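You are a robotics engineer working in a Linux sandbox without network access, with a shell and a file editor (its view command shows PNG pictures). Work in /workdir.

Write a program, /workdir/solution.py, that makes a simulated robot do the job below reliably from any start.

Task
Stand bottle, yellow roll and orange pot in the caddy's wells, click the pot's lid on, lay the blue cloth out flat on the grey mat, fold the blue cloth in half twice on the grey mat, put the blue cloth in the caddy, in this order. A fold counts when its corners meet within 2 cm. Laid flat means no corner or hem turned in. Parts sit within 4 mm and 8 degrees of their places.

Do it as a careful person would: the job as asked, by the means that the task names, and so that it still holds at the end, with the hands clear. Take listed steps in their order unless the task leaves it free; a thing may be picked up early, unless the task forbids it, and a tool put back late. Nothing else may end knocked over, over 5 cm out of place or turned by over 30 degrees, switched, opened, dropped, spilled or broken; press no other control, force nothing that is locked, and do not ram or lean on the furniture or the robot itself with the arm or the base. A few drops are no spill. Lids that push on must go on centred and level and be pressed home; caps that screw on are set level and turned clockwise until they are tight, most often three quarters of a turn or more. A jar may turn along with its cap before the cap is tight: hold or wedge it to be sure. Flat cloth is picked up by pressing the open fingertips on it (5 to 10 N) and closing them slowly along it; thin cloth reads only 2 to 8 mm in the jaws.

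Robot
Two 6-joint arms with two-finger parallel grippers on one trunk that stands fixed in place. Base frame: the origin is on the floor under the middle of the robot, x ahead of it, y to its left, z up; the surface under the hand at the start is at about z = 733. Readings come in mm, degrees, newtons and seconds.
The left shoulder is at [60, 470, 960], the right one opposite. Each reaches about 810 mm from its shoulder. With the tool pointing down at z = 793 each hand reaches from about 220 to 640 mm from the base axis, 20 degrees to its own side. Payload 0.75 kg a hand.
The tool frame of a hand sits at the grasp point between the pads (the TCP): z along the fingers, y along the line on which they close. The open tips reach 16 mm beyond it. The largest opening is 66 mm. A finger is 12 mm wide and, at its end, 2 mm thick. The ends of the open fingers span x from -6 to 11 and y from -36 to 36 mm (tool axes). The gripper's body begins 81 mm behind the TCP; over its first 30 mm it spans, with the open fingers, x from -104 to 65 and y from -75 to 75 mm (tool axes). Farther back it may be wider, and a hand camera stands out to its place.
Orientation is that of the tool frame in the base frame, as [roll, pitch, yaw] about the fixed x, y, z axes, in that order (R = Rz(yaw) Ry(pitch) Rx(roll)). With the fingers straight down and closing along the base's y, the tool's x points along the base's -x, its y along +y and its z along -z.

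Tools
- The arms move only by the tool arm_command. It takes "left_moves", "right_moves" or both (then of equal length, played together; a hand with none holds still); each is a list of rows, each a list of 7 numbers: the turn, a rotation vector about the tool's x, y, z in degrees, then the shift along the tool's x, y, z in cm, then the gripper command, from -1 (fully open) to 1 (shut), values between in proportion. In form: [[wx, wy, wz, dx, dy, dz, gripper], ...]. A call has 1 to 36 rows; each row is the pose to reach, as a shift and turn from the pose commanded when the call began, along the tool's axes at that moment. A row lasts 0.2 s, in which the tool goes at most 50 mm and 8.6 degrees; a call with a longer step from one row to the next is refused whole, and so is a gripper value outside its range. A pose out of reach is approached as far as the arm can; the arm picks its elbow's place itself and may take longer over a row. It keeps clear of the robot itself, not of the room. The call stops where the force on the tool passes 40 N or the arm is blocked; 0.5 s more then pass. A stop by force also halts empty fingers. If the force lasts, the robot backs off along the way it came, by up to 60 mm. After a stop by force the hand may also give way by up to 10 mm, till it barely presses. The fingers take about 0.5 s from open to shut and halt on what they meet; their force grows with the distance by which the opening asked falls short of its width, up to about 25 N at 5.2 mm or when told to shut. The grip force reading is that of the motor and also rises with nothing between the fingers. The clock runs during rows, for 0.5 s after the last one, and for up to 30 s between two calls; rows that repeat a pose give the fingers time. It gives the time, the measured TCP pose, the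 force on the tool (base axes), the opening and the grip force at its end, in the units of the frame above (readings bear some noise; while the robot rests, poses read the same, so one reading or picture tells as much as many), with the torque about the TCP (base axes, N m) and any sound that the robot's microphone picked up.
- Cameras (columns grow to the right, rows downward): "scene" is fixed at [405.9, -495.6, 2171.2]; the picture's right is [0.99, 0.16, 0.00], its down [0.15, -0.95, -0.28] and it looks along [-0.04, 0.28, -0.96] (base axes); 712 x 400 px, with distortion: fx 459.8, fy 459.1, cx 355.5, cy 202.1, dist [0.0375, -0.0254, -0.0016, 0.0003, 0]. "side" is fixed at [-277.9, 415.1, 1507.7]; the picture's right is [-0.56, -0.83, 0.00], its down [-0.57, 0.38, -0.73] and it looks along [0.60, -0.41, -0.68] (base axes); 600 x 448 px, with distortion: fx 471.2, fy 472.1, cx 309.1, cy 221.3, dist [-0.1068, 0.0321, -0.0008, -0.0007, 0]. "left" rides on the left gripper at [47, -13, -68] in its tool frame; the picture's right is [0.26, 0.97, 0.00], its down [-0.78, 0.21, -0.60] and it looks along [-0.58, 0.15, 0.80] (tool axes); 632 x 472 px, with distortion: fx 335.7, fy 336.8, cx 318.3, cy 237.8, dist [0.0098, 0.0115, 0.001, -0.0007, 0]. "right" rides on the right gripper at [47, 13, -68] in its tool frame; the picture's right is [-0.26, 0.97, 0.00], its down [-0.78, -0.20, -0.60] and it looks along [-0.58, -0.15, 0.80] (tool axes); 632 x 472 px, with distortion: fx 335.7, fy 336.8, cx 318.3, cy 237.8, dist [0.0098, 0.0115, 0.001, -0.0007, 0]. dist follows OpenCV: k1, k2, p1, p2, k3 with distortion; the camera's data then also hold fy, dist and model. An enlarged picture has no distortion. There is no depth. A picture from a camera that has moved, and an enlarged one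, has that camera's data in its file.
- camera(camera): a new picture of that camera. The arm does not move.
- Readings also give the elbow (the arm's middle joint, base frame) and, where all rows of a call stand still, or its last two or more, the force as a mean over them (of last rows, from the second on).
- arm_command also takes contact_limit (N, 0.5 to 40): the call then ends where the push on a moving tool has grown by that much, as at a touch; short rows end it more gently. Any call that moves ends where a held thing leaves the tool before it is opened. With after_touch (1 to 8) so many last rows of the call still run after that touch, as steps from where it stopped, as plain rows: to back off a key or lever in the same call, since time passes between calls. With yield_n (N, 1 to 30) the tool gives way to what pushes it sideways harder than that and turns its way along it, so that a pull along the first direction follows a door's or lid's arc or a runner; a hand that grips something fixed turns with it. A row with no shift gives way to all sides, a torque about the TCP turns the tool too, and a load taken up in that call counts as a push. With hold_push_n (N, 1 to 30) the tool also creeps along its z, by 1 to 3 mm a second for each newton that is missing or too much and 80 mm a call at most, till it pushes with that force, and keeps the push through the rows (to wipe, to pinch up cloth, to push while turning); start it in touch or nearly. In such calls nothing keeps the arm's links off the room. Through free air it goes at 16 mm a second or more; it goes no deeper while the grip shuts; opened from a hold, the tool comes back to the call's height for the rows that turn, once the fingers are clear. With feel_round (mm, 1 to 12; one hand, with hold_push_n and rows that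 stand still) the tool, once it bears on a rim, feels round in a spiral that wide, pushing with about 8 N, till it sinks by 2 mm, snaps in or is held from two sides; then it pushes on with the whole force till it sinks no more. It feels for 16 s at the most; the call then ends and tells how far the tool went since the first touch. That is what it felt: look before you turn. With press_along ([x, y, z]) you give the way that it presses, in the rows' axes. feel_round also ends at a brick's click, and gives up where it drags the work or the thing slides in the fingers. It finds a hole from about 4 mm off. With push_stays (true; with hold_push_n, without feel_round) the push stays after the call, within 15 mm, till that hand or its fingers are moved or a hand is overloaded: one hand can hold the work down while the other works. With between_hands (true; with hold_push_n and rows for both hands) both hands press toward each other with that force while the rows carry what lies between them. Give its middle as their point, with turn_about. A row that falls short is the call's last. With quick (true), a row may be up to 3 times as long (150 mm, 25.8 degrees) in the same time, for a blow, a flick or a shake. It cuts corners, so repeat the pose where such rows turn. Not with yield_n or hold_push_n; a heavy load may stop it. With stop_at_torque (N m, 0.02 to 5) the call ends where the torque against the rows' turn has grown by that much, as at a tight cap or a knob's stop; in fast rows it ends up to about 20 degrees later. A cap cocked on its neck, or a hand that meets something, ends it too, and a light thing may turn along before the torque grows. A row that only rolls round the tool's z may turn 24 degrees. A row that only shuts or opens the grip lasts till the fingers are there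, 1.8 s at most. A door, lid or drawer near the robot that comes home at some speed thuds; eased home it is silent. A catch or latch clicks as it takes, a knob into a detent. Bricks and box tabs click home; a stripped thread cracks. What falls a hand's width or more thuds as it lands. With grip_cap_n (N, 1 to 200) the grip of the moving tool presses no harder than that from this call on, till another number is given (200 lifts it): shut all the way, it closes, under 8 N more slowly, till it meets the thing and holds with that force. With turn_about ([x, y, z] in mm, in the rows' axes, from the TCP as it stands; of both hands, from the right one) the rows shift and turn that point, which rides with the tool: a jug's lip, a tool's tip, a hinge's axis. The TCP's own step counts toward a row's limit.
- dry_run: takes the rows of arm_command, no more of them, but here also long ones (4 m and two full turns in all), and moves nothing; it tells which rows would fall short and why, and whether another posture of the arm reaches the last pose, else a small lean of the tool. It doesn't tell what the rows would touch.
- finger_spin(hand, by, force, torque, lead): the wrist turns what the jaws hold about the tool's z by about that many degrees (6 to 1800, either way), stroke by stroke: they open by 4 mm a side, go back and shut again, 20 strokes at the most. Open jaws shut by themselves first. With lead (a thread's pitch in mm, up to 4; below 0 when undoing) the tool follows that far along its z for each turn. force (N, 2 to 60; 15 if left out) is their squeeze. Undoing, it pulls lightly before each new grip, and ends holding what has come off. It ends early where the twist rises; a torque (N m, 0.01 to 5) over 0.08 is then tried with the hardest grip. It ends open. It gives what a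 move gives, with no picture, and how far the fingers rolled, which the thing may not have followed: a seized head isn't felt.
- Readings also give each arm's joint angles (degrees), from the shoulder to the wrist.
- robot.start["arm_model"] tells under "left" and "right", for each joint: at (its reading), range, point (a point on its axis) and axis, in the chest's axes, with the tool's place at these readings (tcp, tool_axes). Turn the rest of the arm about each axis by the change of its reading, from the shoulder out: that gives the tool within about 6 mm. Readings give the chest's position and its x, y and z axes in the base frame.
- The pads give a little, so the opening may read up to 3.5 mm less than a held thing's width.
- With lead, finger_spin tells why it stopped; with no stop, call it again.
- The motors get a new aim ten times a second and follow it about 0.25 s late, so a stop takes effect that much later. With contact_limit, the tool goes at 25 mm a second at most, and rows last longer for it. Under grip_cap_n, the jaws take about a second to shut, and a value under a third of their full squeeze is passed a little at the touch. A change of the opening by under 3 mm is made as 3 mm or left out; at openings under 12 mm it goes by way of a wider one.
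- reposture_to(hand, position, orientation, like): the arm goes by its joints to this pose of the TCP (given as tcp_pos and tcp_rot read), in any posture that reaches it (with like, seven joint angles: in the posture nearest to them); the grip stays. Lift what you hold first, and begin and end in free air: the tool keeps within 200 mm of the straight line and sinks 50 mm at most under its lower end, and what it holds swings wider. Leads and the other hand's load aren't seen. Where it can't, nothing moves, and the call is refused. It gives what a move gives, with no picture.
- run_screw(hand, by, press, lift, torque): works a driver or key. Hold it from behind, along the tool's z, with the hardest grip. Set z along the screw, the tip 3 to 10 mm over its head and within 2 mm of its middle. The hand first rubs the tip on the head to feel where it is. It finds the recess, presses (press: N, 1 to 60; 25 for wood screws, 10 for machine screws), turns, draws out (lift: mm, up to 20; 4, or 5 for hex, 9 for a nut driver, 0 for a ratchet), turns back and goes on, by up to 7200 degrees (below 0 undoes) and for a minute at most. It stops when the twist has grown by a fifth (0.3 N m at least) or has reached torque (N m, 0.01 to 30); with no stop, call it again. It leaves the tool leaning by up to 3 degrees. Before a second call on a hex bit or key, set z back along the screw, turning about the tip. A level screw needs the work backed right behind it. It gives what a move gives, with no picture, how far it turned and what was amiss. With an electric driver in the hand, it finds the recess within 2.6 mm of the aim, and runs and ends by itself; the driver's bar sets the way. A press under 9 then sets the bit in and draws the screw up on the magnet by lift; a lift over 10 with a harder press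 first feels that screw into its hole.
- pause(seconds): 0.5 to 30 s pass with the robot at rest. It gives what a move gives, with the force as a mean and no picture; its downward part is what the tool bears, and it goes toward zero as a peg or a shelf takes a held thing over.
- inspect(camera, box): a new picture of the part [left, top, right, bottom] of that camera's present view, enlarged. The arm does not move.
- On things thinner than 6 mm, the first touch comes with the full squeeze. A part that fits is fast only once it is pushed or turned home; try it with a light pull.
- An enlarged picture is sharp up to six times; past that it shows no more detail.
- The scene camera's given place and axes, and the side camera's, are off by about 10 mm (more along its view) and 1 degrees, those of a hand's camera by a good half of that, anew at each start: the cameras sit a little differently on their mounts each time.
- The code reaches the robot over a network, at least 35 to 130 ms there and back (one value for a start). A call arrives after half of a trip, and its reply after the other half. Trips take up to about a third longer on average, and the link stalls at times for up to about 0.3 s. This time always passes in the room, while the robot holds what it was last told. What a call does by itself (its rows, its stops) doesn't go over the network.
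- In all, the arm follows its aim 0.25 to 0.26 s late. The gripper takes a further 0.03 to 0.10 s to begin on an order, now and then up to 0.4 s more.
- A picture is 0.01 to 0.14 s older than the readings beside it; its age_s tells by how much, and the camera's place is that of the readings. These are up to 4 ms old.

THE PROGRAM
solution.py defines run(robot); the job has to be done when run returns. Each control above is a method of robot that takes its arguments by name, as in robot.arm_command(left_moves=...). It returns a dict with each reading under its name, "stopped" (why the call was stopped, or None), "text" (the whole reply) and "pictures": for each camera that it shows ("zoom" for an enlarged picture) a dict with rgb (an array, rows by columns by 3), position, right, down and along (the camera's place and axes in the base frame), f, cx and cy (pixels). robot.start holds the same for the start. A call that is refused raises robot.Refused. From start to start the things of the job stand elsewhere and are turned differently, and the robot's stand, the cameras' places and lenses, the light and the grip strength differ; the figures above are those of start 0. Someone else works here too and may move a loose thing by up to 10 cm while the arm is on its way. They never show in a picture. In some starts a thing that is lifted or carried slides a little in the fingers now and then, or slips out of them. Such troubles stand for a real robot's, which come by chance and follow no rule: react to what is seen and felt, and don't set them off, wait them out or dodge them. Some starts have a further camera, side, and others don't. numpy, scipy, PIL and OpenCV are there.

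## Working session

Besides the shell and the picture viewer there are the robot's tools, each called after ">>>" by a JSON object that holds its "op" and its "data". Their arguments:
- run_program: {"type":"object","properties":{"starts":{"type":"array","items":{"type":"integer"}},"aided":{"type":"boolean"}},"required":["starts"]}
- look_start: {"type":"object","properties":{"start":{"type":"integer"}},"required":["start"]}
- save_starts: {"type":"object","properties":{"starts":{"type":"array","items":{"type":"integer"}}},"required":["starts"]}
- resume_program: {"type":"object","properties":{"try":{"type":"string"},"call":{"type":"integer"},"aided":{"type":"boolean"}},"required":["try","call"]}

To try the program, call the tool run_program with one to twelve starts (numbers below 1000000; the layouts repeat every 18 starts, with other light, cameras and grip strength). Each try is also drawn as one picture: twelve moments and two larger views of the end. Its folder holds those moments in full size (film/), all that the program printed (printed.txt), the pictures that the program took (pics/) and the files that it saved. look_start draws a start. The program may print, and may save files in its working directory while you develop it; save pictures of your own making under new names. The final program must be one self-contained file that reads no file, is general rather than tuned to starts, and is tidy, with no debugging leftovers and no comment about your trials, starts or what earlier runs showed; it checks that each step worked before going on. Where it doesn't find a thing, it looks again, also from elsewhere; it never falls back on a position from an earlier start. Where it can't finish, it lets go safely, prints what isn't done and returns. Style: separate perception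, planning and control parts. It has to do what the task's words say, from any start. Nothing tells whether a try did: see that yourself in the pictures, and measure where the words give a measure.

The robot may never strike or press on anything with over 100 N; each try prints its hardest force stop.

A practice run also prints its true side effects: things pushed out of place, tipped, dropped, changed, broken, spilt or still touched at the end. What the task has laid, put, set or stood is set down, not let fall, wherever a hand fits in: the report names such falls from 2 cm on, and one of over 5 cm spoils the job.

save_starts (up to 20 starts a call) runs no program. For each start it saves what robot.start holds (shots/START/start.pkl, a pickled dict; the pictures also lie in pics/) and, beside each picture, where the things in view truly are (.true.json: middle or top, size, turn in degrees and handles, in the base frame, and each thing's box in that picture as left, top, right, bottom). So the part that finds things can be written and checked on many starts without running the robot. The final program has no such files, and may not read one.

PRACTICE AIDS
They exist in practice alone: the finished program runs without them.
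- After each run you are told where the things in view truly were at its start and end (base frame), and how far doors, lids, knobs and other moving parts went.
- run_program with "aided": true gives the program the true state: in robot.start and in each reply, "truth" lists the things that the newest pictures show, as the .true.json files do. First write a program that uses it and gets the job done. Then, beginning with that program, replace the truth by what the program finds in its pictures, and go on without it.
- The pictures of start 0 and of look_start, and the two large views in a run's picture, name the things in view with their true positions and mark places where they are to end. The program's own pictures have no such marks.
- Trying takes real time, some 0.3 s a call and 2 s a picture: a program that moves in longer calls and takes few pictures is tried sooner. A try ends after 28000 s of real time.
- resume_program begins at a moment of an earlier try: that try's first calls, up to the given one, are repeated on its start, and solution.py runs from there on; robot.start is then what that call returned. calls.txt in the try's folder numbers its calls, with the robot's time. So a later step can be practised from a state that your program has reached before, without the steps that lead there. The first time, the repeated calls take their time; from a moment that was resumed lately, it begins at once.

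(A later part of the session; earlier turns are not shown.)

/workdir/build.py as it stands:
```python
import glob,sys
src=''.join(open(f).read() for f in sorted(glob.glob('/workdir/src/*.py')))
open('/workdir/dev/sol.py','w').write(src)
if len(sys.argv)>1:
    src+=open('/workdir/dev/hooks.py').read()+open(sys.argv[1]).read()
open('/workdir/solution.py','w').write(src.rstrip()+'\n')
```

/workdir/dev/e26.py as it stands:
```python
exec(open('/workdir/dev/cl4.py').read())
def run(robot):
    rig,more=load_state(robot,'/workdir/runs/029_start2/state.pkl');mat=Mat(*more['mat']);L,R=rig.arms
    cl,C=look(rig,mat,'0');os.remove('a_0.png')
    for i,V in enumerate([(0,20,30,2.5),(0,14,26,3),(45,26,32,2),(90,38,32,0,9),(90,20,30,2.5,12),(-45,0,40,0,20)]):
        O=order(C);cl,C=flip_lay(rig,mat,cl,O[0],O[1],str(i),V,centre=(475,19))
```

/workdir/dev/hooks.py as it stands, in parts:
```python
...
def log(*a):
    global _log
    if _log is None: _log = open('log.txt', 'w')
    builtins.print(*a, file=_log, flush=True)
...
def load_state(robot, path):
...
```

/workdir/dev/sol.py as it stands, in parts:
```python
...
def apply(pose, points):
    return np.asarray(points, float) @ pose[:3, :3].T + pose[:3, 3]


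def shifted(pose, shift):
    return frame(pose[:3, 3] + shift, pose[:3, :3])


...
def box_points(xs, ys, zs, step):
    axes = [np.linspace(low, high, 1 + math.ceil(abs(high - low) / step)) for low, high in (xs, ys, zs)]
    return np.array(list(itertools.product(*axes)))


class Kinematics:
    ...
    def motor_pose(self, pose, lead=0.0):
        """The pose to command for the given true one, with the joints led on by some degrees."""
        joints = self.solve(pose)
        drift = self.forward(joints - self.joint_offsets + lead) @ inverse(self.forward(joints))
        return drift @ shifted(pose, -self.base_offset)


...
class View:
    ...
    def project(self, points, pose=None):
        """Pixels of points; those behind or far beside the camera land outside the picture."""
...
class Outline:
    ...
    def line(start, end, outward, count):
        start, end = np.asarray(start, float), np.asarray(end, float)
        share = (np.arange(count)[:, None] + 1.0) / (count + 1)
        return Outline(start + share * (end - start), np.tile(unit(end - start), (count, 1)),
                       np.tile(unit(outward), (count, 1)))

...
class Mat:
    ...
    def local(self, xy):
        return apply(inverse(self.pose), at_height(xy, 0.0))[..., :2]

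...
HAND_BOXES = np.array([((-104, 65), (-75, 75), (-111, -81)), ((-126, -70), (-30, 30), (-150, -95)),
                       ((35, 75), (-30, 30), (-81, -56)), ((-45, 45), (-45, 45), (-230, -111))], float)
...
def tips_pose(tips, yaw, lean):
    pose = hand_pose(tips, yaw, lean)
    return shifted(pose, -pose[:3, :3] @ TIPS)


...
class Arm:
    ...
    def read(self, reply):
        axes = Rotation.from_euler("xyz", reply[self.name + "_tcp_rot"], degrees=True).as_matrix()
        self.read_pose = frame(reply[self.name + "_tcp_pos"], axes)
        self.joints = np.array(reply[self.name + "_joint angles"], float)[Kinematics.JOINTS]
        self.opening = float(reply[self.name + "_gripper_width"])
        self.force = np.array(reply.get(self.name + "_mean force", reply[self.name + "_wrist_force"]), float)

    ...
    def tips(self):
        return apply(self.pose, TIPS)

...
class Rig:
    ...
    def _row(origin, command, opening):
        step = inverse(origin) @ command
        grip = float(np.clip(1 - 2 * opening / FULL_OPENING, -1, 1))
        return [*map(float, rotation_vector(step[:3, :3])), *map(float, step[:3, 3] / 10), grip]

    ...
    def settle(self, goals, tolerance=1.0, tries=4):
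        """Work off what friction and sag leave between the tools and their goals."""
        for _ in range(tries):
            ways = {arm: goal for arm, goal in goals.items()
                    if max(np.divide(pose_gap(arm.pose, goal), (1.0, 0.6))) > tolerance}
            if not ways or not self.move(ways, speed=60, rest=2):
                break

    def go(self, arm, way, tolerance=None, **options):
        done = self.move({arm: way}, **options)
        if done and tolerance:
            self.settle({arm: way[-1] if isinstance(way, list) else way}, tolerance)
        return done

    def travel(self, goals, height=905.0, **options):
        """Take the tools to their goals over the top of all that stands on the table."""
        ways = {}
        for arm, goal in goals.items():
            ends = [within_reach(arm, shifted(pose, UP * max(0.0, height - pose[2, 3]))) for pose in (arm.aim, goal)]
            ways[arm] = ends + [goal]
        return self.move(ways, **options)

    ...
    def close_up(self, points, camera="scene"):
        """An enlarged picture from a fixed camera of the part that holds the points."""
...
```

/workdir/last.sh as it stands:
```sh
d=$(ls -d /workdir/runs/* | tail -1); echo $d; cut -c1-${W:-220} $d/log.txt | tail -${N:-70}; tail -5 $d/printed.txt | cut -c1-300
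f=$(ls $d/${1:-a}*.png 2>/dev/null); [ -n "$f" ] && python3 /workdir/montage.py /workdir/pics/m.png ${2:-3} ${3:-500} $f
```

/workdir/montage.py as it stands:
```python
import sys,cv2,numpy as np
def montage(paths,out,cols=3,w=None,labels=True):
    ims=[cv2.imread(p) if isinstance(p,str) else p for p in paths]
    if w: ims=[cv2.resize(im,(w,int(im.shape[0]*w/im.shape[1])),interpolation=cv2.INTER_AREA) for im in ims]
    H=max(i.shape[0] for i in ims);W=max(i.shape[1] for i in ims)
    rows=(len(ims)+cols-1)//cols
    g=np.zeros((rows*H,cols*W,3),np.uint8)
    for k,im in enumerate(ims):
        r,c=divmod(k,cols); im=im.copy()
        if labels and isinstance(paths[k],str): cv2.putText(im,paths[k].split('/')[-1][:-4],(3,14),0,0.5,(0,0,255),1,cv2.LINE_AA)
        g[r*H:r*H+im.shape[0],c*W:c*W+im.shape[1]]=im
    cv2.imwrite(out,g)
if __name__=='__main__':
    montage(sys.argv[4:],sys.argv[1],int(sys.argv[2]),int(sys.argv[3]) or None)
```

View /workdir/start0/pics/000_scene.png

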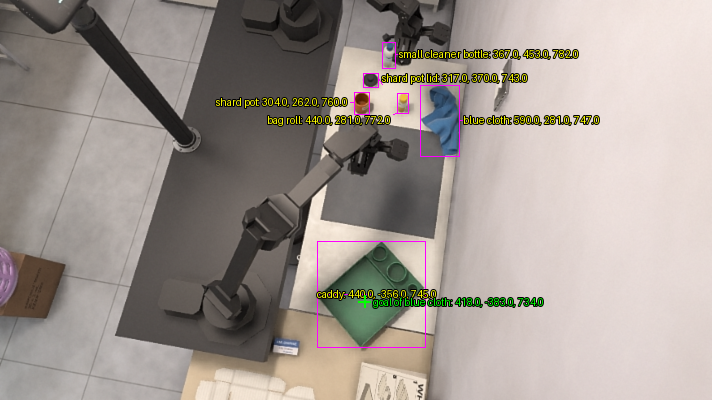

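```bash
cd /workdir; for f in e20 e21 e22 e23; do echo "## $f"; cat dev/$f.py; done; echo; cat dev/cl.py | head -80
```

```text
## e20
exec(open('/workdir/dev/cl.py').read())
def run(robot):
    rig,more=load_state(robot,'/workdir/runs/022_start2/stowed.pkl');mat=Mat(*more['mat']);L,R=rig.arms
    C=plan_shot(rig,mat,'0')
    k=C[:,0].argmin();inw=unit(C[:,:2].mean(0)-C[k,:2])
    pinch(rig,{L:(C[k,:2]+22*inw,bearing(inw)+90)},tag='p')
    y=yaw_of(L)
    rig.go(L,[hold_pose(L,(480,300,1000),y),hold_pose(L,(400,200,1130),y),hold_pose(L,(380,-40,1130),-60)],speed=200,rest=5)
    side_shot(rig,'1',box_points((250,500),(-200,150),(730,1150),1000))
    rig.go(L,[hold_pose(L,(380,-40,1080),-60),hold_pose(L,(370,120,880),-60),hold_pose(L,(360,330,760),-60)],speed=150,rest=3)
    C=plan_shot(rig,mat,'2');side_shot(rig,'3',box_points((250,500),(-100,400),(730,800),1000))
    save_state(rig,mat=(mat.centre,mat.yaw),caddy=more['caddy'])
## e21
exec(open('/workdir/dev/cl.py').read())
def run(robot):
    rig,more=load_state(robot,'/workdir/runs/022_start2/stowed.pkl');mat=Mat(*more['mat']);L,R=rig.arms
    log(mat.centre, L.kinematics.hand)
    C=plan_shot(rig,mat,'0')
    k=C[:,0].argmin();inw=unit(C[:,:2].mean(0)-C[k,:2])
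    pinch(rig,{L:(C[k,:2]+22*inw,bearing(inw)+90)})
    y=yaw_of(L)
    rig.go(L,[hold_pose(L,(480,300,1000),y),hold_pose(L,(400,200,1130),y),hold_pose(L,(380,-40,1130),-60)],speed=200,rest=5)
    rig.go(L,[hold_pose(L,(380,-40,1080),-60),hold_pose(L,(370,120,880),-60),hold_pose(L,(360,330,760),-60)],speed=150,rest=3)
    C=plan_shot(rig,mat,'1')
    k2=(k+2)%4;inw=unit(C[k,:2]-C[k2,:2])
    pinch(rig,{R:(C[k2,:2]+20*inw,bearing(inw)+90)},opening=56,tag='p')
    yaws={L:-90,R:90};my=mat.centre[1]
    rig.move(pair_way(rig,[(420,850),(440,1000)],280,yaws,my),speed=150)
    g=stretch(rig,440,1000,my,yaws,280,380)
    side_shot(rig,'2',box_points((350,500),(-200,250),(730,1050),1000))
    rig.move(pair_way(rig,[(520,960),(520,915),(420,800),(300,745)],g-8,yaws,my),speed=150,rest=2)
    release(rig,rig.arms);park(rig)
    C=plan_shot(rig,mat,'3');side_shot(rig,'4',box_points((250,550),(-200,250),(730,760),1000))
    save_state(rig,mat=(mat.centre,mat.yaw),caddy=more['caddy'])
## e22
exec(open('/workdir/dev/cl2.py').read())
def run(robot):
    rig,more=load_state(robot,'/workdir/runs/024_start2/state.pkl');mat=Mat(*more['mat']);L,R=rig.arms
    C=plan_shot(rig,mat,'0')
    try:
        C=pair_lay(rig,mat,C[2],C[1],C.mean(0),'1',tagh='1',way=1,deep=(0,24))
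        k=np.argsort(C[:,0])[:2];k=k[np.argsort(-C[k,1])]
        C=pair_lay(rig,mat,C[k[0]],C[k[1]],C.mean(0),'2',way=-1,tagh='2')
    except Failure as e: log('FAIL',e)
    save_state(rig,mat=(mat.centre,mat.yaw),caddy=more['caddy'])
## e23
exec(open('/workdir/dev/cl2.py').read())
def run(robot):
    rig,more=load_state(robot,'/workdir/runs/024_start2/state.pkl');mat=Mat(*more['mat']);L,R=rig.arms
    def poses(gap,yl,yr,lean):
        return {a:tips_pose(np.array([380,a.side*gap/2,900.]),hand_pose((0,0,0),y,lean*heading(-90*a.side))[:3,:3]) for a,y in ((L,yl),(R,yr))}
    for k,(yl,yr) in enumerate(((-90,90),(0,0),(90,-90))):
        rig.travel(poses(340,yl,yr,0),opening=40)
        side_shot(rig,'s%d'%k,box_points((250,500),(-300,300),(900,1150),1000));side_shot(rig,'t%d'%k,box_points((250,500),(-300,300),(900,1150),1000),'scene')
        for lean in (0,10,20,30):
            gaps=list(range(320,59,-10));rows={a.name+'_moves':[rig._row(a.command,a.kinematics.motor_pose(poses(g,yl,yr,lean)[a]),40) for g in gaps] for a in rig.arms}
            t=robot.dry_run(**rows)['text'];import re
            m=re.search(r'row (\d+)',t);log(yl,yr,lean,m and gaps[int(m.group(1))-1],t[:130].replace('\n',' '))

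def plan_shot(rig, mat, name, low=None, high=None, z=735):
    low = np.array([225, mat.centre[1]-260]) if low is None else np.array(low); high = np.array([mat.centre[0]+225, mat.centre[1]+450]) if high is None else np.array(high)
    v = rig.close_up(box_points((low[0],high[0]),(low[1],high[1]),(730,760),1000)); save_view(v, 'v_'+name)
    P = plan_grid(low, high, 1.0); px = v.project(at_height(P, z)).astype(np.float32)
    im = cv2.remap(v.rgb, px[...,0], px[...,1], cv2.INTER_CUBIC)
    c = rig.robot.thing('blue cloth'); m = [t for t in rig.robot.start['truth'] if t['name'] == 'grey mat'][0]
    C = apply(mat.pose @ inverse(plan_pose(m['top'], 0)), c['own_corners'])
    im = np.ascontiguousarray(im[::-1, ::-1]).clip(0,255).astype(np.uint8)
    for k, q in enumerate(C):
        q2 = v.on_plane(v.project(q), z); u = (int(high[1]-q2[1]), int(high[0]-q2[0])); cv2.circle(im, u, 2, (255,0,0), -1); cv2.putText(im, 'ABCD'[k], (u[0]+4,u[1]-4), 0, .45, (255,0,0), 1)
    cv2.imwrite('a_'+name+'.png', im[...,::-1]); log(name, C.astype(int).tolist(), c['lies_open'], 'sides', np.linalg.norm(C-np.roll(C,1,0),axis=1).round())
    return C
def side_shot(rig, name, pts, cam='side'):
    if cam in rig.fixed_views: save_view(rig.close_up(pts, cam), 'a_'+name)
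def tips_pose(p, axes): return frame(p - axes @ TIPS, axes)
def pinch_pose(arm, xy, closing, z=733, slack=12):
    best = None
    for yaw in (closing - 90, closing + 90):
        for lean in sorted(range(-36, 37, 3), key=abs):
            T = tips_pose(at_height(xy, z), hand_pose((0,0,0), yaw, lean*heading(yaw))[:3,:3])
            if arm.kinematics.reaches(T, slack):
                cost = abs(lean) + 0.1*abs(wrap(yaw - arm.kinematics.azimuth(xy)))
                if best is None or cost < best[0]: best = (cost, T)
                break
def press(rig, Ts, force=7):
    depth = {a: 2.0 for a in Ts}
    for k in range(5):
        rig.move({a: shifted(T, -UP*depth[a]) for a, T in Ts.items()}, speed=40, rest=2, pressing=True)
        if all(a.force[2] > force - 2 for a in Ts): break
        for a in Ts: depth[a] += np.clip((force - a.force[2]) / 1.3, 0, 5)
    return depth
def pinch(rig, spots, opening=40, force=7, rows=8, tag=None, lift=40):
    Ts = {a: pinch_pose(a, p, c) for a, (p, c) in spots.items()}
    rig.travel({a: shifted(T, UP*25) for a, T in Ts.items()}, opening=opening, height=860)
    rig.settle({a: shifted(T, UP*12) for a, T in Ts.items()}, 1.5)
    d = press(rig, Ts, force)
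    for a in Ts:
        log('  pressed', a.name, a.tips, 'want', np.array(spots[a][0])[:2], 'F', a.force, 'depth %.1f lean %d' % (d[a], norm(yaw_and_lean(Ts[a])[1])))
        if tag: save_view(rig.hand_view(a), 'h_'+tag+a.name[0]+'0')
    rig.set_opening(list(Ts), 0, rows=rows, pressing=True)
    if tag:
        for a in Ts: save_view(rig.hand_view(a), 'h_'+tag+a.name[0]+'1')
    rig.move({a: shifted(T, UP*lift) for a, T in Ts.items()}, speed=80, rest=1)
    for a in Ts:
        log('  lifted', a.name, 'open', a.opening)
        if tag: save_view(rig.hand_view(a), 'h_'+tag+a.name[0]+'2')
    return Ts
def hold_pose(arm, p, yaw, slack=15):
    az = arm.kinematics.azimuth(p)
    for lean in range(0, 100, 2):
        T = tips_pose(np.array(p, float), hand_pose((0,0,0), yaw, lean*heading(az))[:3,:3])
        if arm.kinematics.reaches(T, slack): return T
    raise Failure('no pose %s' % p)
def yaw_of(arm): return yaw_and_lean(arm.aim)[0]
def release(rig, arms, opening=26, up=50):
    rig.set_opening(arms, opening, rows=3, pressing=True)
    rig.move({a: shifted(a.aim, UP*up) for a in arms}, speed=100)
def pair_pose(arm, p, yaw, lean=None, slack=12):
    for l in range(0, 100, 2):
        T = tips_pose(np.array(p, float), hand_pose((0,0,0), yaw, l*heading(arm.kinematics.azimuth(p)))[:3,:3])
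        if arm.kinematics.reaches(T, slack): return T
    raise Failure('no pose %s' % p)
def pair_way(rig, pts, gap, yaws, mid_y):
    return {a: [pair_pose(a, (x, mid_y + a.side*gap/2, z), yaws[a]) for x, z in pts] for a in rig.arms}
def stretch(rig, x, z, mid_y, yaws, g0, g1, step=10, limit=6):
    f0 = None
    for g in np.arange(g0, g1+.1, step):
        rig.move(pair_way(rig, [(x, z)], g, yaws, mid_y), speed=60, rest=2, pressing=g > g0)
        L, R = rig.arms; f = (R.force[1] - L.force[1]) / 2
        log('  gap %.0f real %.1f' % (g, norm(L.tips - R.tips)), L.force, R.force, 'f %.1f' % f, L.opening, R.opening)
        if g == g0 + step: f0 = f
        if f0 is not None and f - f0 > limit: break
    return norm(L.tips - R.tips)
```

```bash
cd /workdir; cat dev/cl2.py; for r in 023 024 025; do echo "## $r"; cut -c1-200 runs/${r}_start2/log.txt | tail -22; done; python3 montage.py pics/m.png 5 320 $(ls runs/023_start2/a_*.png runs/024_start2/a_*.png | head -20)
```

```text
exec(open('/workdir/dev/cl.py').read())
def edge_pose(arm, xy, yaw, z=733, least=0, slack=12):
    for lean in range(least, 50, 2):
        T = tips_pose(at_height(xy, z), hand_pose((0,0,0), yaw, lean*heading(yaw))[:3,:3])
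        if arm.kinematics.reaches(T, slack): return T
    raise Failure('no edge pose %s %s %s' % (arm.name, xy, yaw))
def close(rig, arms, rows=8):
    for k in range(4):
        for a in arms: a.aim_opening = min(a.aim_opening, a.opening) if k else a.aim_opening
        if rig.set_opening(arms, 0, rows=rows if k == 0 else 3, pressing=True): break
        log('   close stopped', rig.reply['stopped'])
def pinch_T(rig, Ts, opening=40, force=7, rows=8, tag=None, lift=30, height=860):
    rig.travel({a: shifted(T, UP*25) for a, T in Ts.items()}, opening=opening, height=height)
    rig.settle({a: shifted(T, UP*12) for a, T in Ts.items()}, 1.5)
    d = press(rig, Ts, force)
    for a in Ts:
        log('  pressed', a.name, a.tips, 'want', apply(Ts[a], TIPS), 'F', a.force, 'depth %.1f lean %d' % (d[a], norm(yaw_and_lean(Ts[a])[1])))
        if tag: save_view(rig.hand_view(a), 'h_'+tag+a.name[0]+'0')
    close(rig, list(Ts), rows)
    rig.move({a: shifted(T, UP*lift) for a, T in Ts.items()}, speed=80, rest=1)
    for a in Ts:
        log('  lifted', a.name, 'open', a.opening)
        if tag: save_view(rig.hand_view(a), 'h_'+tag+a.name[0]+'1')
def bar_poses(rig, mid, z, gap, yaw=-90, least=8):
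    """yaw: bearing from the left hand to the right"""
    out = {}
    for a in rig.arms:
        p = at_height(np.array(mid) - a.side*gap/2*heading(yaw), z); y = yaw if a.side > 0 else yaw + 180
        for l in range(0, 90, 2):
            lean = least*heading(y) + l*heading(a.kinematics.azimuth(p))
            T = tips_pose(p, hand_pose((0,0,0), y, lean)[:3,:3])
            if a.kinematics.reaches(T, 12): break
        else: raise Failure('bar %s' % p)
        out[a] = T
    return out
def bar_move(rig, stops, **k):
    P = [bar_poses(rig, *s) for s in stops]
    return rig.move({a: [p[a] for p in P] for a in rig.arms}, **k)
def pair_lay(rig, mat, P, Q, tag, S=270, inset=18, drag=45, tagh=None):
    L, R = rig.arms; e = unit(Q[:2]-P[:2]); yaw = bearing(e)
    pinch_T(rig, {L: edge_pose(L, P[:2]+inset*e, yaw, least=8), R: edge_pose(R, Q[:2]-inset*e, yaw+180, least=8)}, tag=tagh)
    gap = norm(L.tips-R.tips); mid = (L.tips+R.tips)[:2]/2; G = S-2*inset-0.7*max(deep)
    x1 = mat.centre[0]-S/2-25; x0 = x1+S+drag; my = mat.centre[1]
    bar_move(rig, [(mid, 900, gap, yaw), ((mid+[450,my])/2, 1030, gap, yaw+wrap(-90-yaw)/2), ((x0, my), 1030, G-6)], speed=200)
    for g in (G-3, G, G+4, G+8):
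        bar_move(rig, [((x0, my), 1030, g)], speed=50, rest=2, pressing=True); log('  gap', g, '%.1f'%norm(L.tips-R.tips), L.force, R.force, L.opening, R.opening)
    side_shot(rig, tag+'0', box_points((x0-80,x0+50),(my-150,my+150),(730,1040),1000))
    bar_move(rig, [((x0, my), 733+S, G), ((x0-70, my), 733+S-35, G), ((x1+10, my), 748, G), ((x1, my), 740, G)], speed=150, rest=1)
    drop(rig, rig.arms, np.array([-1.,0,0]))
    park(rig)
    return plan_shot(rig, mat, tag+'1')
def drop(rig, arms, away, width=24):
    T = {a: a.aim for a in arms}
    rig.play({a: [(shifted(T[a], away*w/2), w) for w in (8, 16, width, width)] + [(shifted(T[a], away*(width/2+s)+UP*u), width) for s, u in ((8, 2), (14, 15), (14, 50))] for a in arms}, pressing=True)

def corner_pose(arm, corner, e1, e2, inset=20, opening=40, betas=(0,15,30,45,60,75,90), z=733, roll=5, least=10, deep=0):
    best = None; n0 = unit(e2 - (e2@e1)*e1)
    F = corner[:2] + inset*(unit(e1)+unit(e2))
    for b in betas:
        n = math.cos(math.radians(b))*n0 + math.sin(math.radians(b))*e1
        t = math.cos(math.radians(b))*e1 - math.sin(math.radians(b))*n0
        yaw = bearing(t)
        for lean in range(least, 42, 2):
            T = tips_pose(at_height(F + (deep - opening/2)*n, z + opening/2*math.radians(roll)), hand_pose((0,0,0), yaw, lean*t + roll*n)[:3,:3])
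            if arm.kinematics.reaches(T, 12):
                cost = 0.5*abs(lean) + 0.3*b
                if best is None or cost < best[0]: best = (cost, T, wrap(yaw - bearing(e1)), b)
                break
    if best is None: raise Failure('no corner pose %s %s' % (arm.name, corner))
    log('  beta', arm.name, best[3], 'rel', round(best[2]))
    return best[1], best[2]
def bar_poses(rig, mid, z, gap, yaw=-90, least=12):
    out = {}
    for a in rig.arms:
        p = at_height(np.array(mid) - a.side*gap/2*heading(yaw), z); y = yaw if a.side > 0 else yaw + 180
        for l in range(0, 90, 2):
            lean = least*heading(y) + l*heading(a.kinematics.azimuth(p))
            T = tips_pose(p, hand_pose((0,0,0), y + rig.rel[a], lean)[:3,:3])
            if a.kinematics.reaches(T, 12): break
        else: raise Failure('bar %s' % p)
        out[a] = T
    return out
def pair_lay(rig, mat, P, Q, inside, tag, S=270, inset=20, drag=45, tagh=None, way=-1, betas=(0,15,30,45,60,75,90), roll=5, deep=(0,0)):
    L, R = rig.arms; e = unit(Q[:2]-P[:2]); yaw = bearing(e); n = left_of(e)*np.sign(left_of(e)@(inside[:2]-P[:2]))
    if norm(Q[:2]-P[:2]) < 245: raise Failure('too near')
    (TL, rl), (TR, rr) = corner_pose(L, P, e, n, inset, betas=betas, roll=roll*(not deep[0]), deep=deep[0]), corner_pose(R, Q, -e, n, inset, betas=betas, roll=roll*(not deep[1]), deep=deep[1]); rig.rel = {L: rl, R: rr}
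    pinch_T(rig, {L: TL, R: TR}, tag=tagh, lift=20)
    for k in range(3):
        miss = {a: T for a, T in ((L, TL), (R, TR)) if a.opening < 0.8}
        if miss: pinch_T(rig, {a: corner_pose(a, *((P, e) if a is L else (Q, -e)), n, inset+3*k, betas=betas, roll=roll+5*(k+1))[0] for a in miss}, lift=20, height=0)
    if min(L.opening, R.opening) < 0.8: raise Failure('missed')
    gap = norm(L.tips-R.tips); mid = (L.tips+R.tips)[:2]/2; G = S-2*inset-0.7*max(deep)
    x1 = mat.centre[0]-20+way*(S/2-inset); x0 = x1-way*(S-inset+drag); my = mat.centre[1]; top = 733+S-inset
    bar_move(rig, [(mid, 900, gap, yaw), ((mid+[x0,my])/2, 1030, G-10, yaw+wrap(-90-yaw)/2), ((x0, my), 1030, G-6)], speed=200)
    for g in (G, G+6):
        bar_move(rig, [((x0, my), 1030, g)], speed=50, rest=2, pressing=True); log('  gap', g, '%.1f'%norm(L.tips-R.tips), L.force, R.force, L.opening, R.opening)
    side_shot(rig, tag+'0', box_points((x0-80,x0+50),(my-150,my+150),(730,1040),1000))
    bar_move(rig, [((x0, my), top+15, G), ((x0+way*80, my), top-35, G), ((x1-way*10, my), 748, G), ((x1, my), 740, G)], speed=150, rest=1)
    drop(rig, rig.arms, np.array([way*1.,0,0]))
    park(rig)
    return plan_shot(rig, mat, tag+'1')
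## 023
0 [[684, 444, 731], [638, 379, 731], [556, 296, 731], [689, 347, 731]] 0.2 sides [ 97.  80. 117. 142.]
  pressed left [576.7 309.9 731.3] want [573.2 310.4] F [-4.4  2.   5.2] depth 10.3 lean 0
  lifted left open 1.9
2 [[491, -42, 734], [337, 138, 734], [347, 346, 753], [307, 59, 739]] 0.52 sides [210. 237. 210. 291.]
saved state at call 508 real 56
## 024
[476.5  27.7] 199.74230898835634
0 [[684, 444, 731], [638, 379, 731], [556, 296, 731], [689, 347, 731]] 0.2 sides [ 97.  80. 117. 142.]
  pressed left [576.8 310.4 731.3] want [573.2 310.4] F [-4.3  1.3  5.7] depth 10.3 lean 0
  lifted left open 1.9
1 [[337, -33, 734], [435, 191, 736], [359, 345, 751], [311, 106, 734]] 0.39 sides [142. 246. 173. 245.]
  pressed right [339.2 -14.7 733.9] want [338.5 -14. ] F [-0.9 -1.5  5.4] depth 2.0 lean 0
   [text] 508 ['stopped in row 4 (right hand): the held thing left the tool; the commanded pose is now the measured one']
  lifted right open 2.4
  gap 280 real 280.2 [-2.8  2.2 -1.4] [-4.  -4.6 -2.1] f -3.4 1.9 2.4
  gap 290 real 286.9 [ 3.4 -3.2  0.8] [4.1 4.5 1.2] f 3.9 1.9 2.4
  gap 300 real 296.3 [ 3.7 -3.4  0.9] [5.  4.7 1.5] f 4.0 1.9 2.4
  gap 310 real 308.0 [ 3.7 -3.6  1. ] [4.7 4.7 1.1] f 4.1 1.9 2.4
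  gap 320 real 316.6 [ 3.2 -3.4  0.7] [4.4 4.5 1.3] f 4.0 1.9 2.4
  gap 330 real 327.2 [ 3.6 -3.   1. ] [4.6 4.5 1.2] f 3.7 1.9 2.4
  gap 340 real 336.8 [ 3.9 -3.   1.3] [4.4 4.2 1.1] f 3.6 1.9 2.4
  gap 350 real 346.2 [ 3.4 -3.   0.8] [4.1 4.1 1.7] f 3.6 1.9 2.4
  gap 360 real 356.5 [ 3.7 -2.9  0.6] [3.2 3.5 0.5] f 3.2 1.9 2.4
  gap 370 real 367.2 [ 3.5 -2.8  0.9] [3.9 3.8 1.5] f 3.3 1.9 2.4
  gap 380 real 376.2 [ 3.4 -3.   0.8] [4.2 4.  1.2] f 3.5 1.9 2.4
3 [[283, -176, 731], [468, 13, 741], [314, 233, 731], [426, -1, 734]] 0.53 sides [227. 266. 268. 260.]
saved state at call 530 real 101
## 025
0 [[283, -176, 731], [468, 13, 741], [314, 233, 731], [426, -1, 734]] 0.53 sides [227. 266. 268. 260.]
```

View /workdir/pics/m.png

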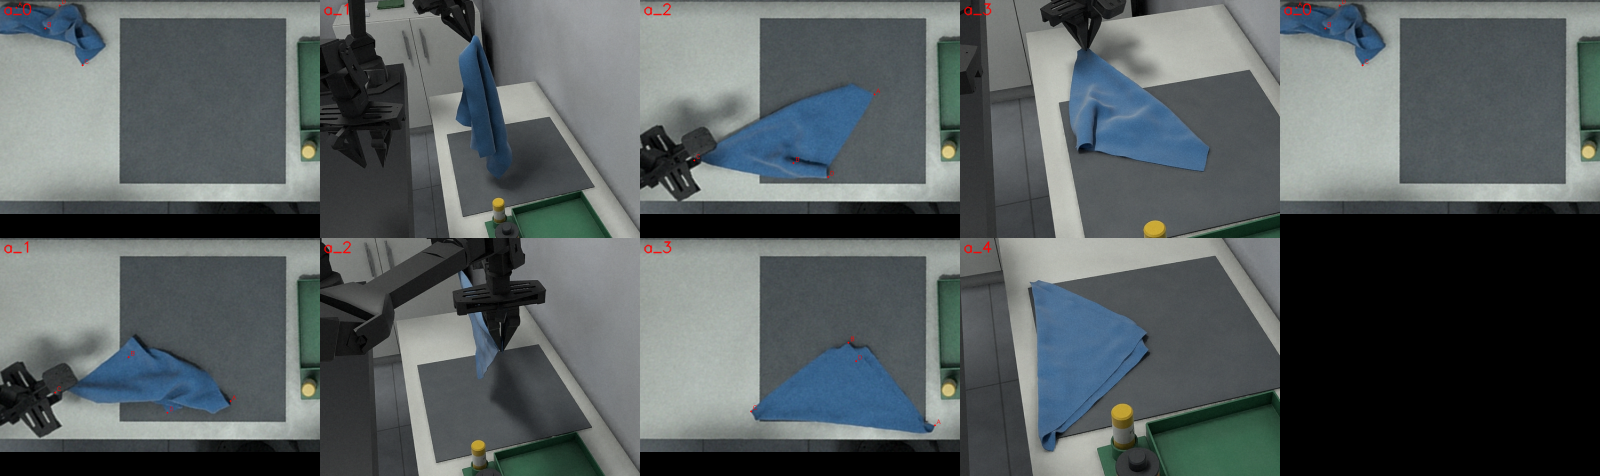

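```bash
cd /workdir; python3 montage.py pics/m2.png 6 300 $(ls runs/02[6-9]_start2/a_*1.png runs/03*_start2/a_*3.png | head -30); ls runs/02[6-9]_start2/a_*1.png runs/03*_start2/a_*3.png | head -30 | tr '\n' ' '
```

```text
runs/026_start2/a_11.png runs/026_start2/a_21.png runs/027_start2/a_s1.png runs/027_start2/a_t1.png runs/028_start2/a_11.png runs/029_start2/a_11.png runs/029_start2/a_21.png runs/030_start2/a_03.png runs/033_start2/a_03.png runs/033_start2/a_13.png runs/033_start2/a_23.png runs/033_start2/a_33.png 
```

View /workdir/pics/m2.png

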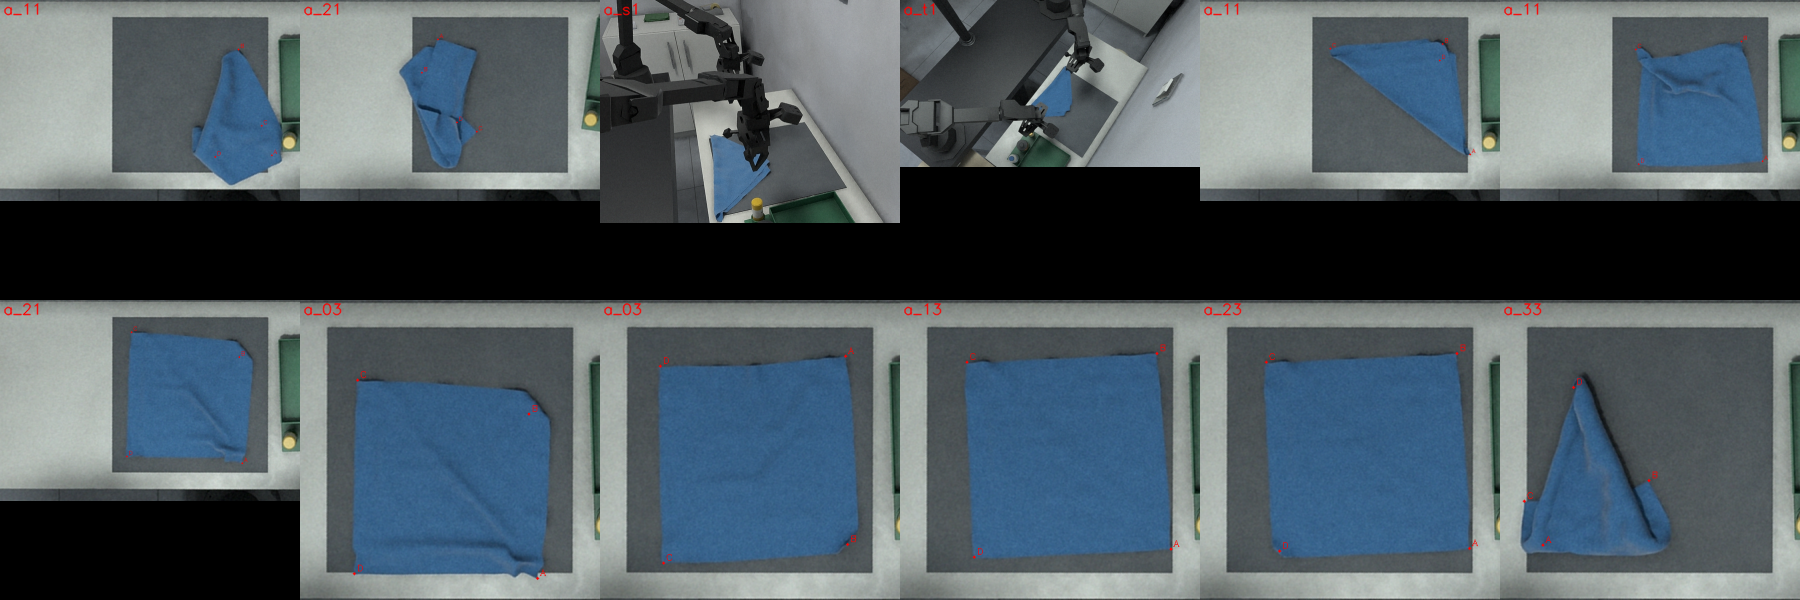

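```bash
cd /workdir; cat > dev/t31.py <<'E'
import json,glob,numpy as np,math
for s in range(18):
    d=json.load(open(f'/workdir/shots/{s}/pics/000_scene.true.json'))
    d=d if isinstance(d,list) else d['things']
    c=[t for t in d if t['name']=='caddy' and 'centre' in t][0];m=[t for t in d if t['name']=='grey mat'][0]
    a=math.radians(c['yaw']);R=np.array([[math.cos(a),-math.sin(a)],[math.sin(a),math.cos(a)]]);C=np.array(c['centre'][:2]);M=np.array(m['top'][:2])
    P=lambda p:(C+R@p-M).round().astype(int).tolist()
    print(s,M,'yaw',c['yaw'],'bottle',P((-70.5,98)),'roll',P((76.4,98)),'pot',P((5.7,98)),'tray',(C+R@(0,-35)).round(),'maxy',max(P((x,y))[1] for x in(-98,98) for y in(-133,133)))
E
python3 dev/t31.py
cat > dev/e30.py <<'E'
exec(open('/workdir/dev/cl4.py').read())
def run(robot):
    rig,more=load_state(robot,'/workdir/runs/029_start2/state.pkl');mat=Mat(*more['mat']);L,R=rig.arms
    T=tips_pose(np.array([640.,330,850]),0,np.array([60.,0]))
    rig.travel({L:T},opening=0)
    rig.go(L,shifted(T,np.array([130.,0,0])),speed=25,contact_limit=6)
    log('wall',L.tips,L.force,mat.local(L.tips[:2]))
    rig.go(L,T)
    for k,(yaw,cam) in enumerate(((0,'scene'),(-90,'scene'))):
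        T=tips_pose(np.array([400.,100,760]),yaw,np.array([0.,0]))
        rig.travel({L:T},opening=30);rig.settle({L:T})
        for cam in ('scene','side'):
            v=rig.close_up(box_points((270,530),(-30,230),(760,950),1000),cam)
            im=np.ascontiguousarray(v.rgb[...,::-1]).clip(0,255).astype(np.uint8);im=(255*(im/255.)**.6).astype(np.uint8)
            for box,col in zip(HAND_BOXES,((0,0,255),(0,255,0),(255,0,0),(0,255,255))):
                P=np.array(list(itertools.product(*box)));px=v.project(apply(L.pose,P)).astype(int)
                for i in range(8):
                    for b in (1,2,4):
                        if not i&b: cv2.line(im,tuple(px[i]),tuple(px[i|b]),col,1)
            cv2.imwrite('a_%d%s.png'%(k,cam),im)
    import re
    for yaw in (-90,0,-135):
      for lean in (0,-15,15):
        for z in (735,800,900):
            xs=list(range(320,179,-5));rows=[rig._row(L.command,L.kinematics.motor_pose(tips_pose(np.array([x,140.,z]),yaw,np.array([lean,0.]))),30) for x in xs]
            t=rig.robot.dry_run(left_moves=rows)['text'];m=re.search(r'row (\d+)',t);log(yaw,lean,z,m and xs[int(m.group(1))-1],t[:110].replace('\n',' '))
E
python3 build.py dev/e30.py
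```

```text
0 [425.  29.] yaw -39.0 bottle [22, -264] roll [136, -357] pot [81, -312] tray [ 418. -383.] maxy -220
1 [475.  29.] yaw 50.0 bottle [-131, -356] roll [-37, -243] pot [-82, -298] tray [ 491. -358.] maxy -204
2 [475.  29.] yaw 93.0 bottle [-93, -390] roll [-101, -243] pot [-97, -313] tray [ 511. -283.] maxy -209
3 [475.  29.] yaw -133.0 bottle [107, -385] roll [7, -493] pot [55, -441] tray [ 436. -317.] maxy -208
4 [425. -71.] yaw 124.0 bottle [-22, -464] roll [-104, -342] pot [-64, -401] tray [ 474. -402.] maxy -195
5 [475.  29.] yaw -152.0 bottle [76, -422] roll [-53, -491] pot [9, -458] tray [ 427. -309.] maxy -206
6 [475.  29.] yaw 7.0 bottle [-69, -242] roll [77, -224] pot [7, -233] tray [ 492. -337.] maxy -187
7 [475.  29.] yaw 107.0 bottle [-98, -504] roll [-141, -364] pot [-120, -431] tray [ 483. -369.] maxy -275
8 [475.  29.] yaw 37.0 bottle [-75, -328] roll [42, -240] pot [-14, -282] tray [ 536. -363.] maxy -199
9 [475.  29.] yaw -6.0 bottle [-150, -229] roll [-4, -245] pot [-74, -237] tray [ 381. -340.] maxy -191
10 [425. -21.] yaw 177.0 bottle [89, -438] roll [-57, -430] pot [13, -434] tray [ 451. -322.] maxy -198
11 [475.  29.] yaw -69.0 bottle [47, -228] roll [100, -365] pot [75, -299] tray [ 423. -313.] maxy -190
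12 [425. -21.] yaw -75.0 bottle [72, -246] roll [110, -387] pot [92, -319] tray [ 387. -369.] maxy -210
13 [475. -21.] yaw -179.0 bottle [-36, -426] roll [-183, -428] pot [-112, -427] tray [ 366. -315.] maxy -194
14 [475.  29.] yaw 112.0 bottle [-37, -521] roll [-92, -385] pot [-66, -450] tray [ 534. -377.] maxy -278
15 [475.  29.] yaw 87.0 bottle [-123, -410] roll [-115, -264] pot [-119, -334] tray [ 489. -318.] maxy -240
16 [525. -21.] yaw -38.0 bottle [19, -248] roll [135, -339] pot [79, -295] tray [ 517. -418.] maxy -204
17 [475.  29.] yaw -92.0 bottle [91, -261] roll [86, -408] pot [89, -337] tray [ 431. -298.] maxy -225
```

>>> {"op": "resume_program", "data": {"try": "029_start2", "call": 589, "aided": true}}

```text
start 2: the program ran to its end; ended at 691 s after 45 calls; force stops 0; side effects: none; picture: runs/034_start2/film.png
truly, at the start (base frame, mm): caddy middle [476.0, -285.0, 745.0], turned 93.0 degrees; small cleaner bottle middle [351.0, 305.0, 782.0], turned 11.0 degrees; bag roll middle [495.0, 275.0, 772.0], turned 150.0 degrees; shard pot middle [299.0, 460.0, 760.0], turned 9.0 degrees; shard pot lid middle [477.0, 379.0, 743.0], turned 96.0 degrees; blue cloth middle [643.0, 373.0, 747.0], its own corners [[682.0, 446.0, 731.0], [636.0, 381.0, 731.0], [554.0, 298.0, 731.0], [687.0, 349.0, 731.0]], 20% lying open; grey mat top [475.0, 29.0, 733.0], turned -90.0 degrees; caddy top [511.0, -283.0, 734.0], turned 93.0 degrees
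truly, at the end (base frame, mm): caddy middle [476.0, -283.0, 745.0], turned 92.0 degrees; small cleaner bottle middle [381.0, -357.0, 786.0], turned 50.0 degrees; bag roll middle [376.0, -209.0, 776.0], turned 84.0 degrees; shard pot middle [377.0, -281.0, 764.0], turned -44.0 degrees; shard pot lid middle [377.0, -281.0, 801.0], turned 94.0 degrees; blue cloth middle [467.0, 30.0, 736.0], its own corners [[313.0, -95.0, 734.0], [565.0, -87.0, 734.0], [623.0, 167.0, 738.0], [330.0, 174.0, 745.0]], 94% lying open; grey mat top [475.0, 29.0, 733.0], turned -90.0 degrees; caddy top [511.0, -282.0, 734.0], turned 92.0 degrees; blue tablet carton middle [268.0, -555.0, 738.0], turned 3.0 degrees
```

```bash
cd /workdir; W=150 bash last.sh a 4 450
```

```text
/workdir/runs/034_start2
   [text] 592 ["stopped in row 15 (left hand): the force on the tool changed by as much as was asked; the commanded pose now lies on the row's line, a
wall [696.  324.1 837.4] [-1.6 -0.1  0.5] [218.8 297. ]
-90 0 735 245 left hand would fall short: row 16, 17, 18, 19, 20, 21, 22, 23, 24, 25, 26, 27, 28, 29 (row 16: the arm would 
-90 0 800 195 left hand would fall short: row 26, 27, 28, 29 (row 26: the arm would meet the robot's body; short by 8.0 mm a
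-90 0 900 None every row is in reach
-90 -15 735 200 left hand would fall short: row 25, 26, 27, 28, 29 (row 25: the arm would meet the robot's body; short by 7.0 
-90 -15 800 185 left hand would fall short: row 28, 29 (row 28: the arm would meet the robot's body; short by 8.0 mm and 0.0 d
-90 -15 900 None every row is in reach
-90 15 735 270 left hand would fall short: row 11, 12, 13, 14, 15, 16, 17, 18, 19, 20, 21, 22, 23, 24, 25, 26, 27, 28, 29 (ro
-90 15 800 210 left hand would fall short: row 23, 24, 25, 26, 27, 28, 29 (row 23: the arm would meet the robot's body; short
-90 15 900 None every row is in reach
0 0 735 230 left hand would fall short: row 19, 20, 21, 22, 23, 24, 25, 26, 27, 28, 29 (row 19: the arm would meet the rob
0 0 800 180 left hand would fall short: row 29 (row 29: the arm would meet the robot's body; short by 7.0 mm and 0.0 degre
0 0 900 None every row is in reach
0 -15 735 200 left hand would fall short: row 25, 26, 27, 28, 29 (row 25: the arm would meet the robot's body; short by 5.0 
0 -15 800 None every row is in reach
0 -15 900 None every row is in reach
0 15 735 255 left hand would fall short: row 14, 15, 16, 17, 18, 19, 20, 21, 22, 23, 24, 25, 26, 27, 28, 29 (row 14: the ar
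0 15 800 190 left hand would fall short: row 27, 28, 29 (row 27: the arm would meet the robot's body; short by 6.0 mm and 0
0 15 900 None every row is in reach
-135 0 735 230 left hand would fall short: row 19, 20, 21, 22, 23, 24, 25, 26, 27, 28, 29 (row 19: the arm would meet the rob
-135 0 800 195 left hand would fall short: row 26, 27, 28, 29 (row 26: the arm would meet the robot's body; short by 8.0 mm a
-135 0 900 None every row is in reach
-135 -15 735 200 left hand would fall short: row 25, 26, 27, 28, 29 (row 25: the arm would meet the robot's body; short by 3.0 
-135 -15 800 185 left hand would fall short: row 28, 29 (row 28: the arm would meet the robot's body; short by 7.0 mm and 0.0 d
-135 -15 900 None every row is in reach
-135 15 735 295 left hand would fall short: row 6, 7, 8, 9, 10, 11, 12, 13, 14, 15, 16, 17, 18, 19, 20, 21, 22, 23, 24, 25, 26
-135 15 800 215 left hand would fall short: row 22, 23, 24, 25, 26, 27, 28, 29 (row 22: the arm would meet the robot's body; s
-135 15 900 None every row is in reach
```

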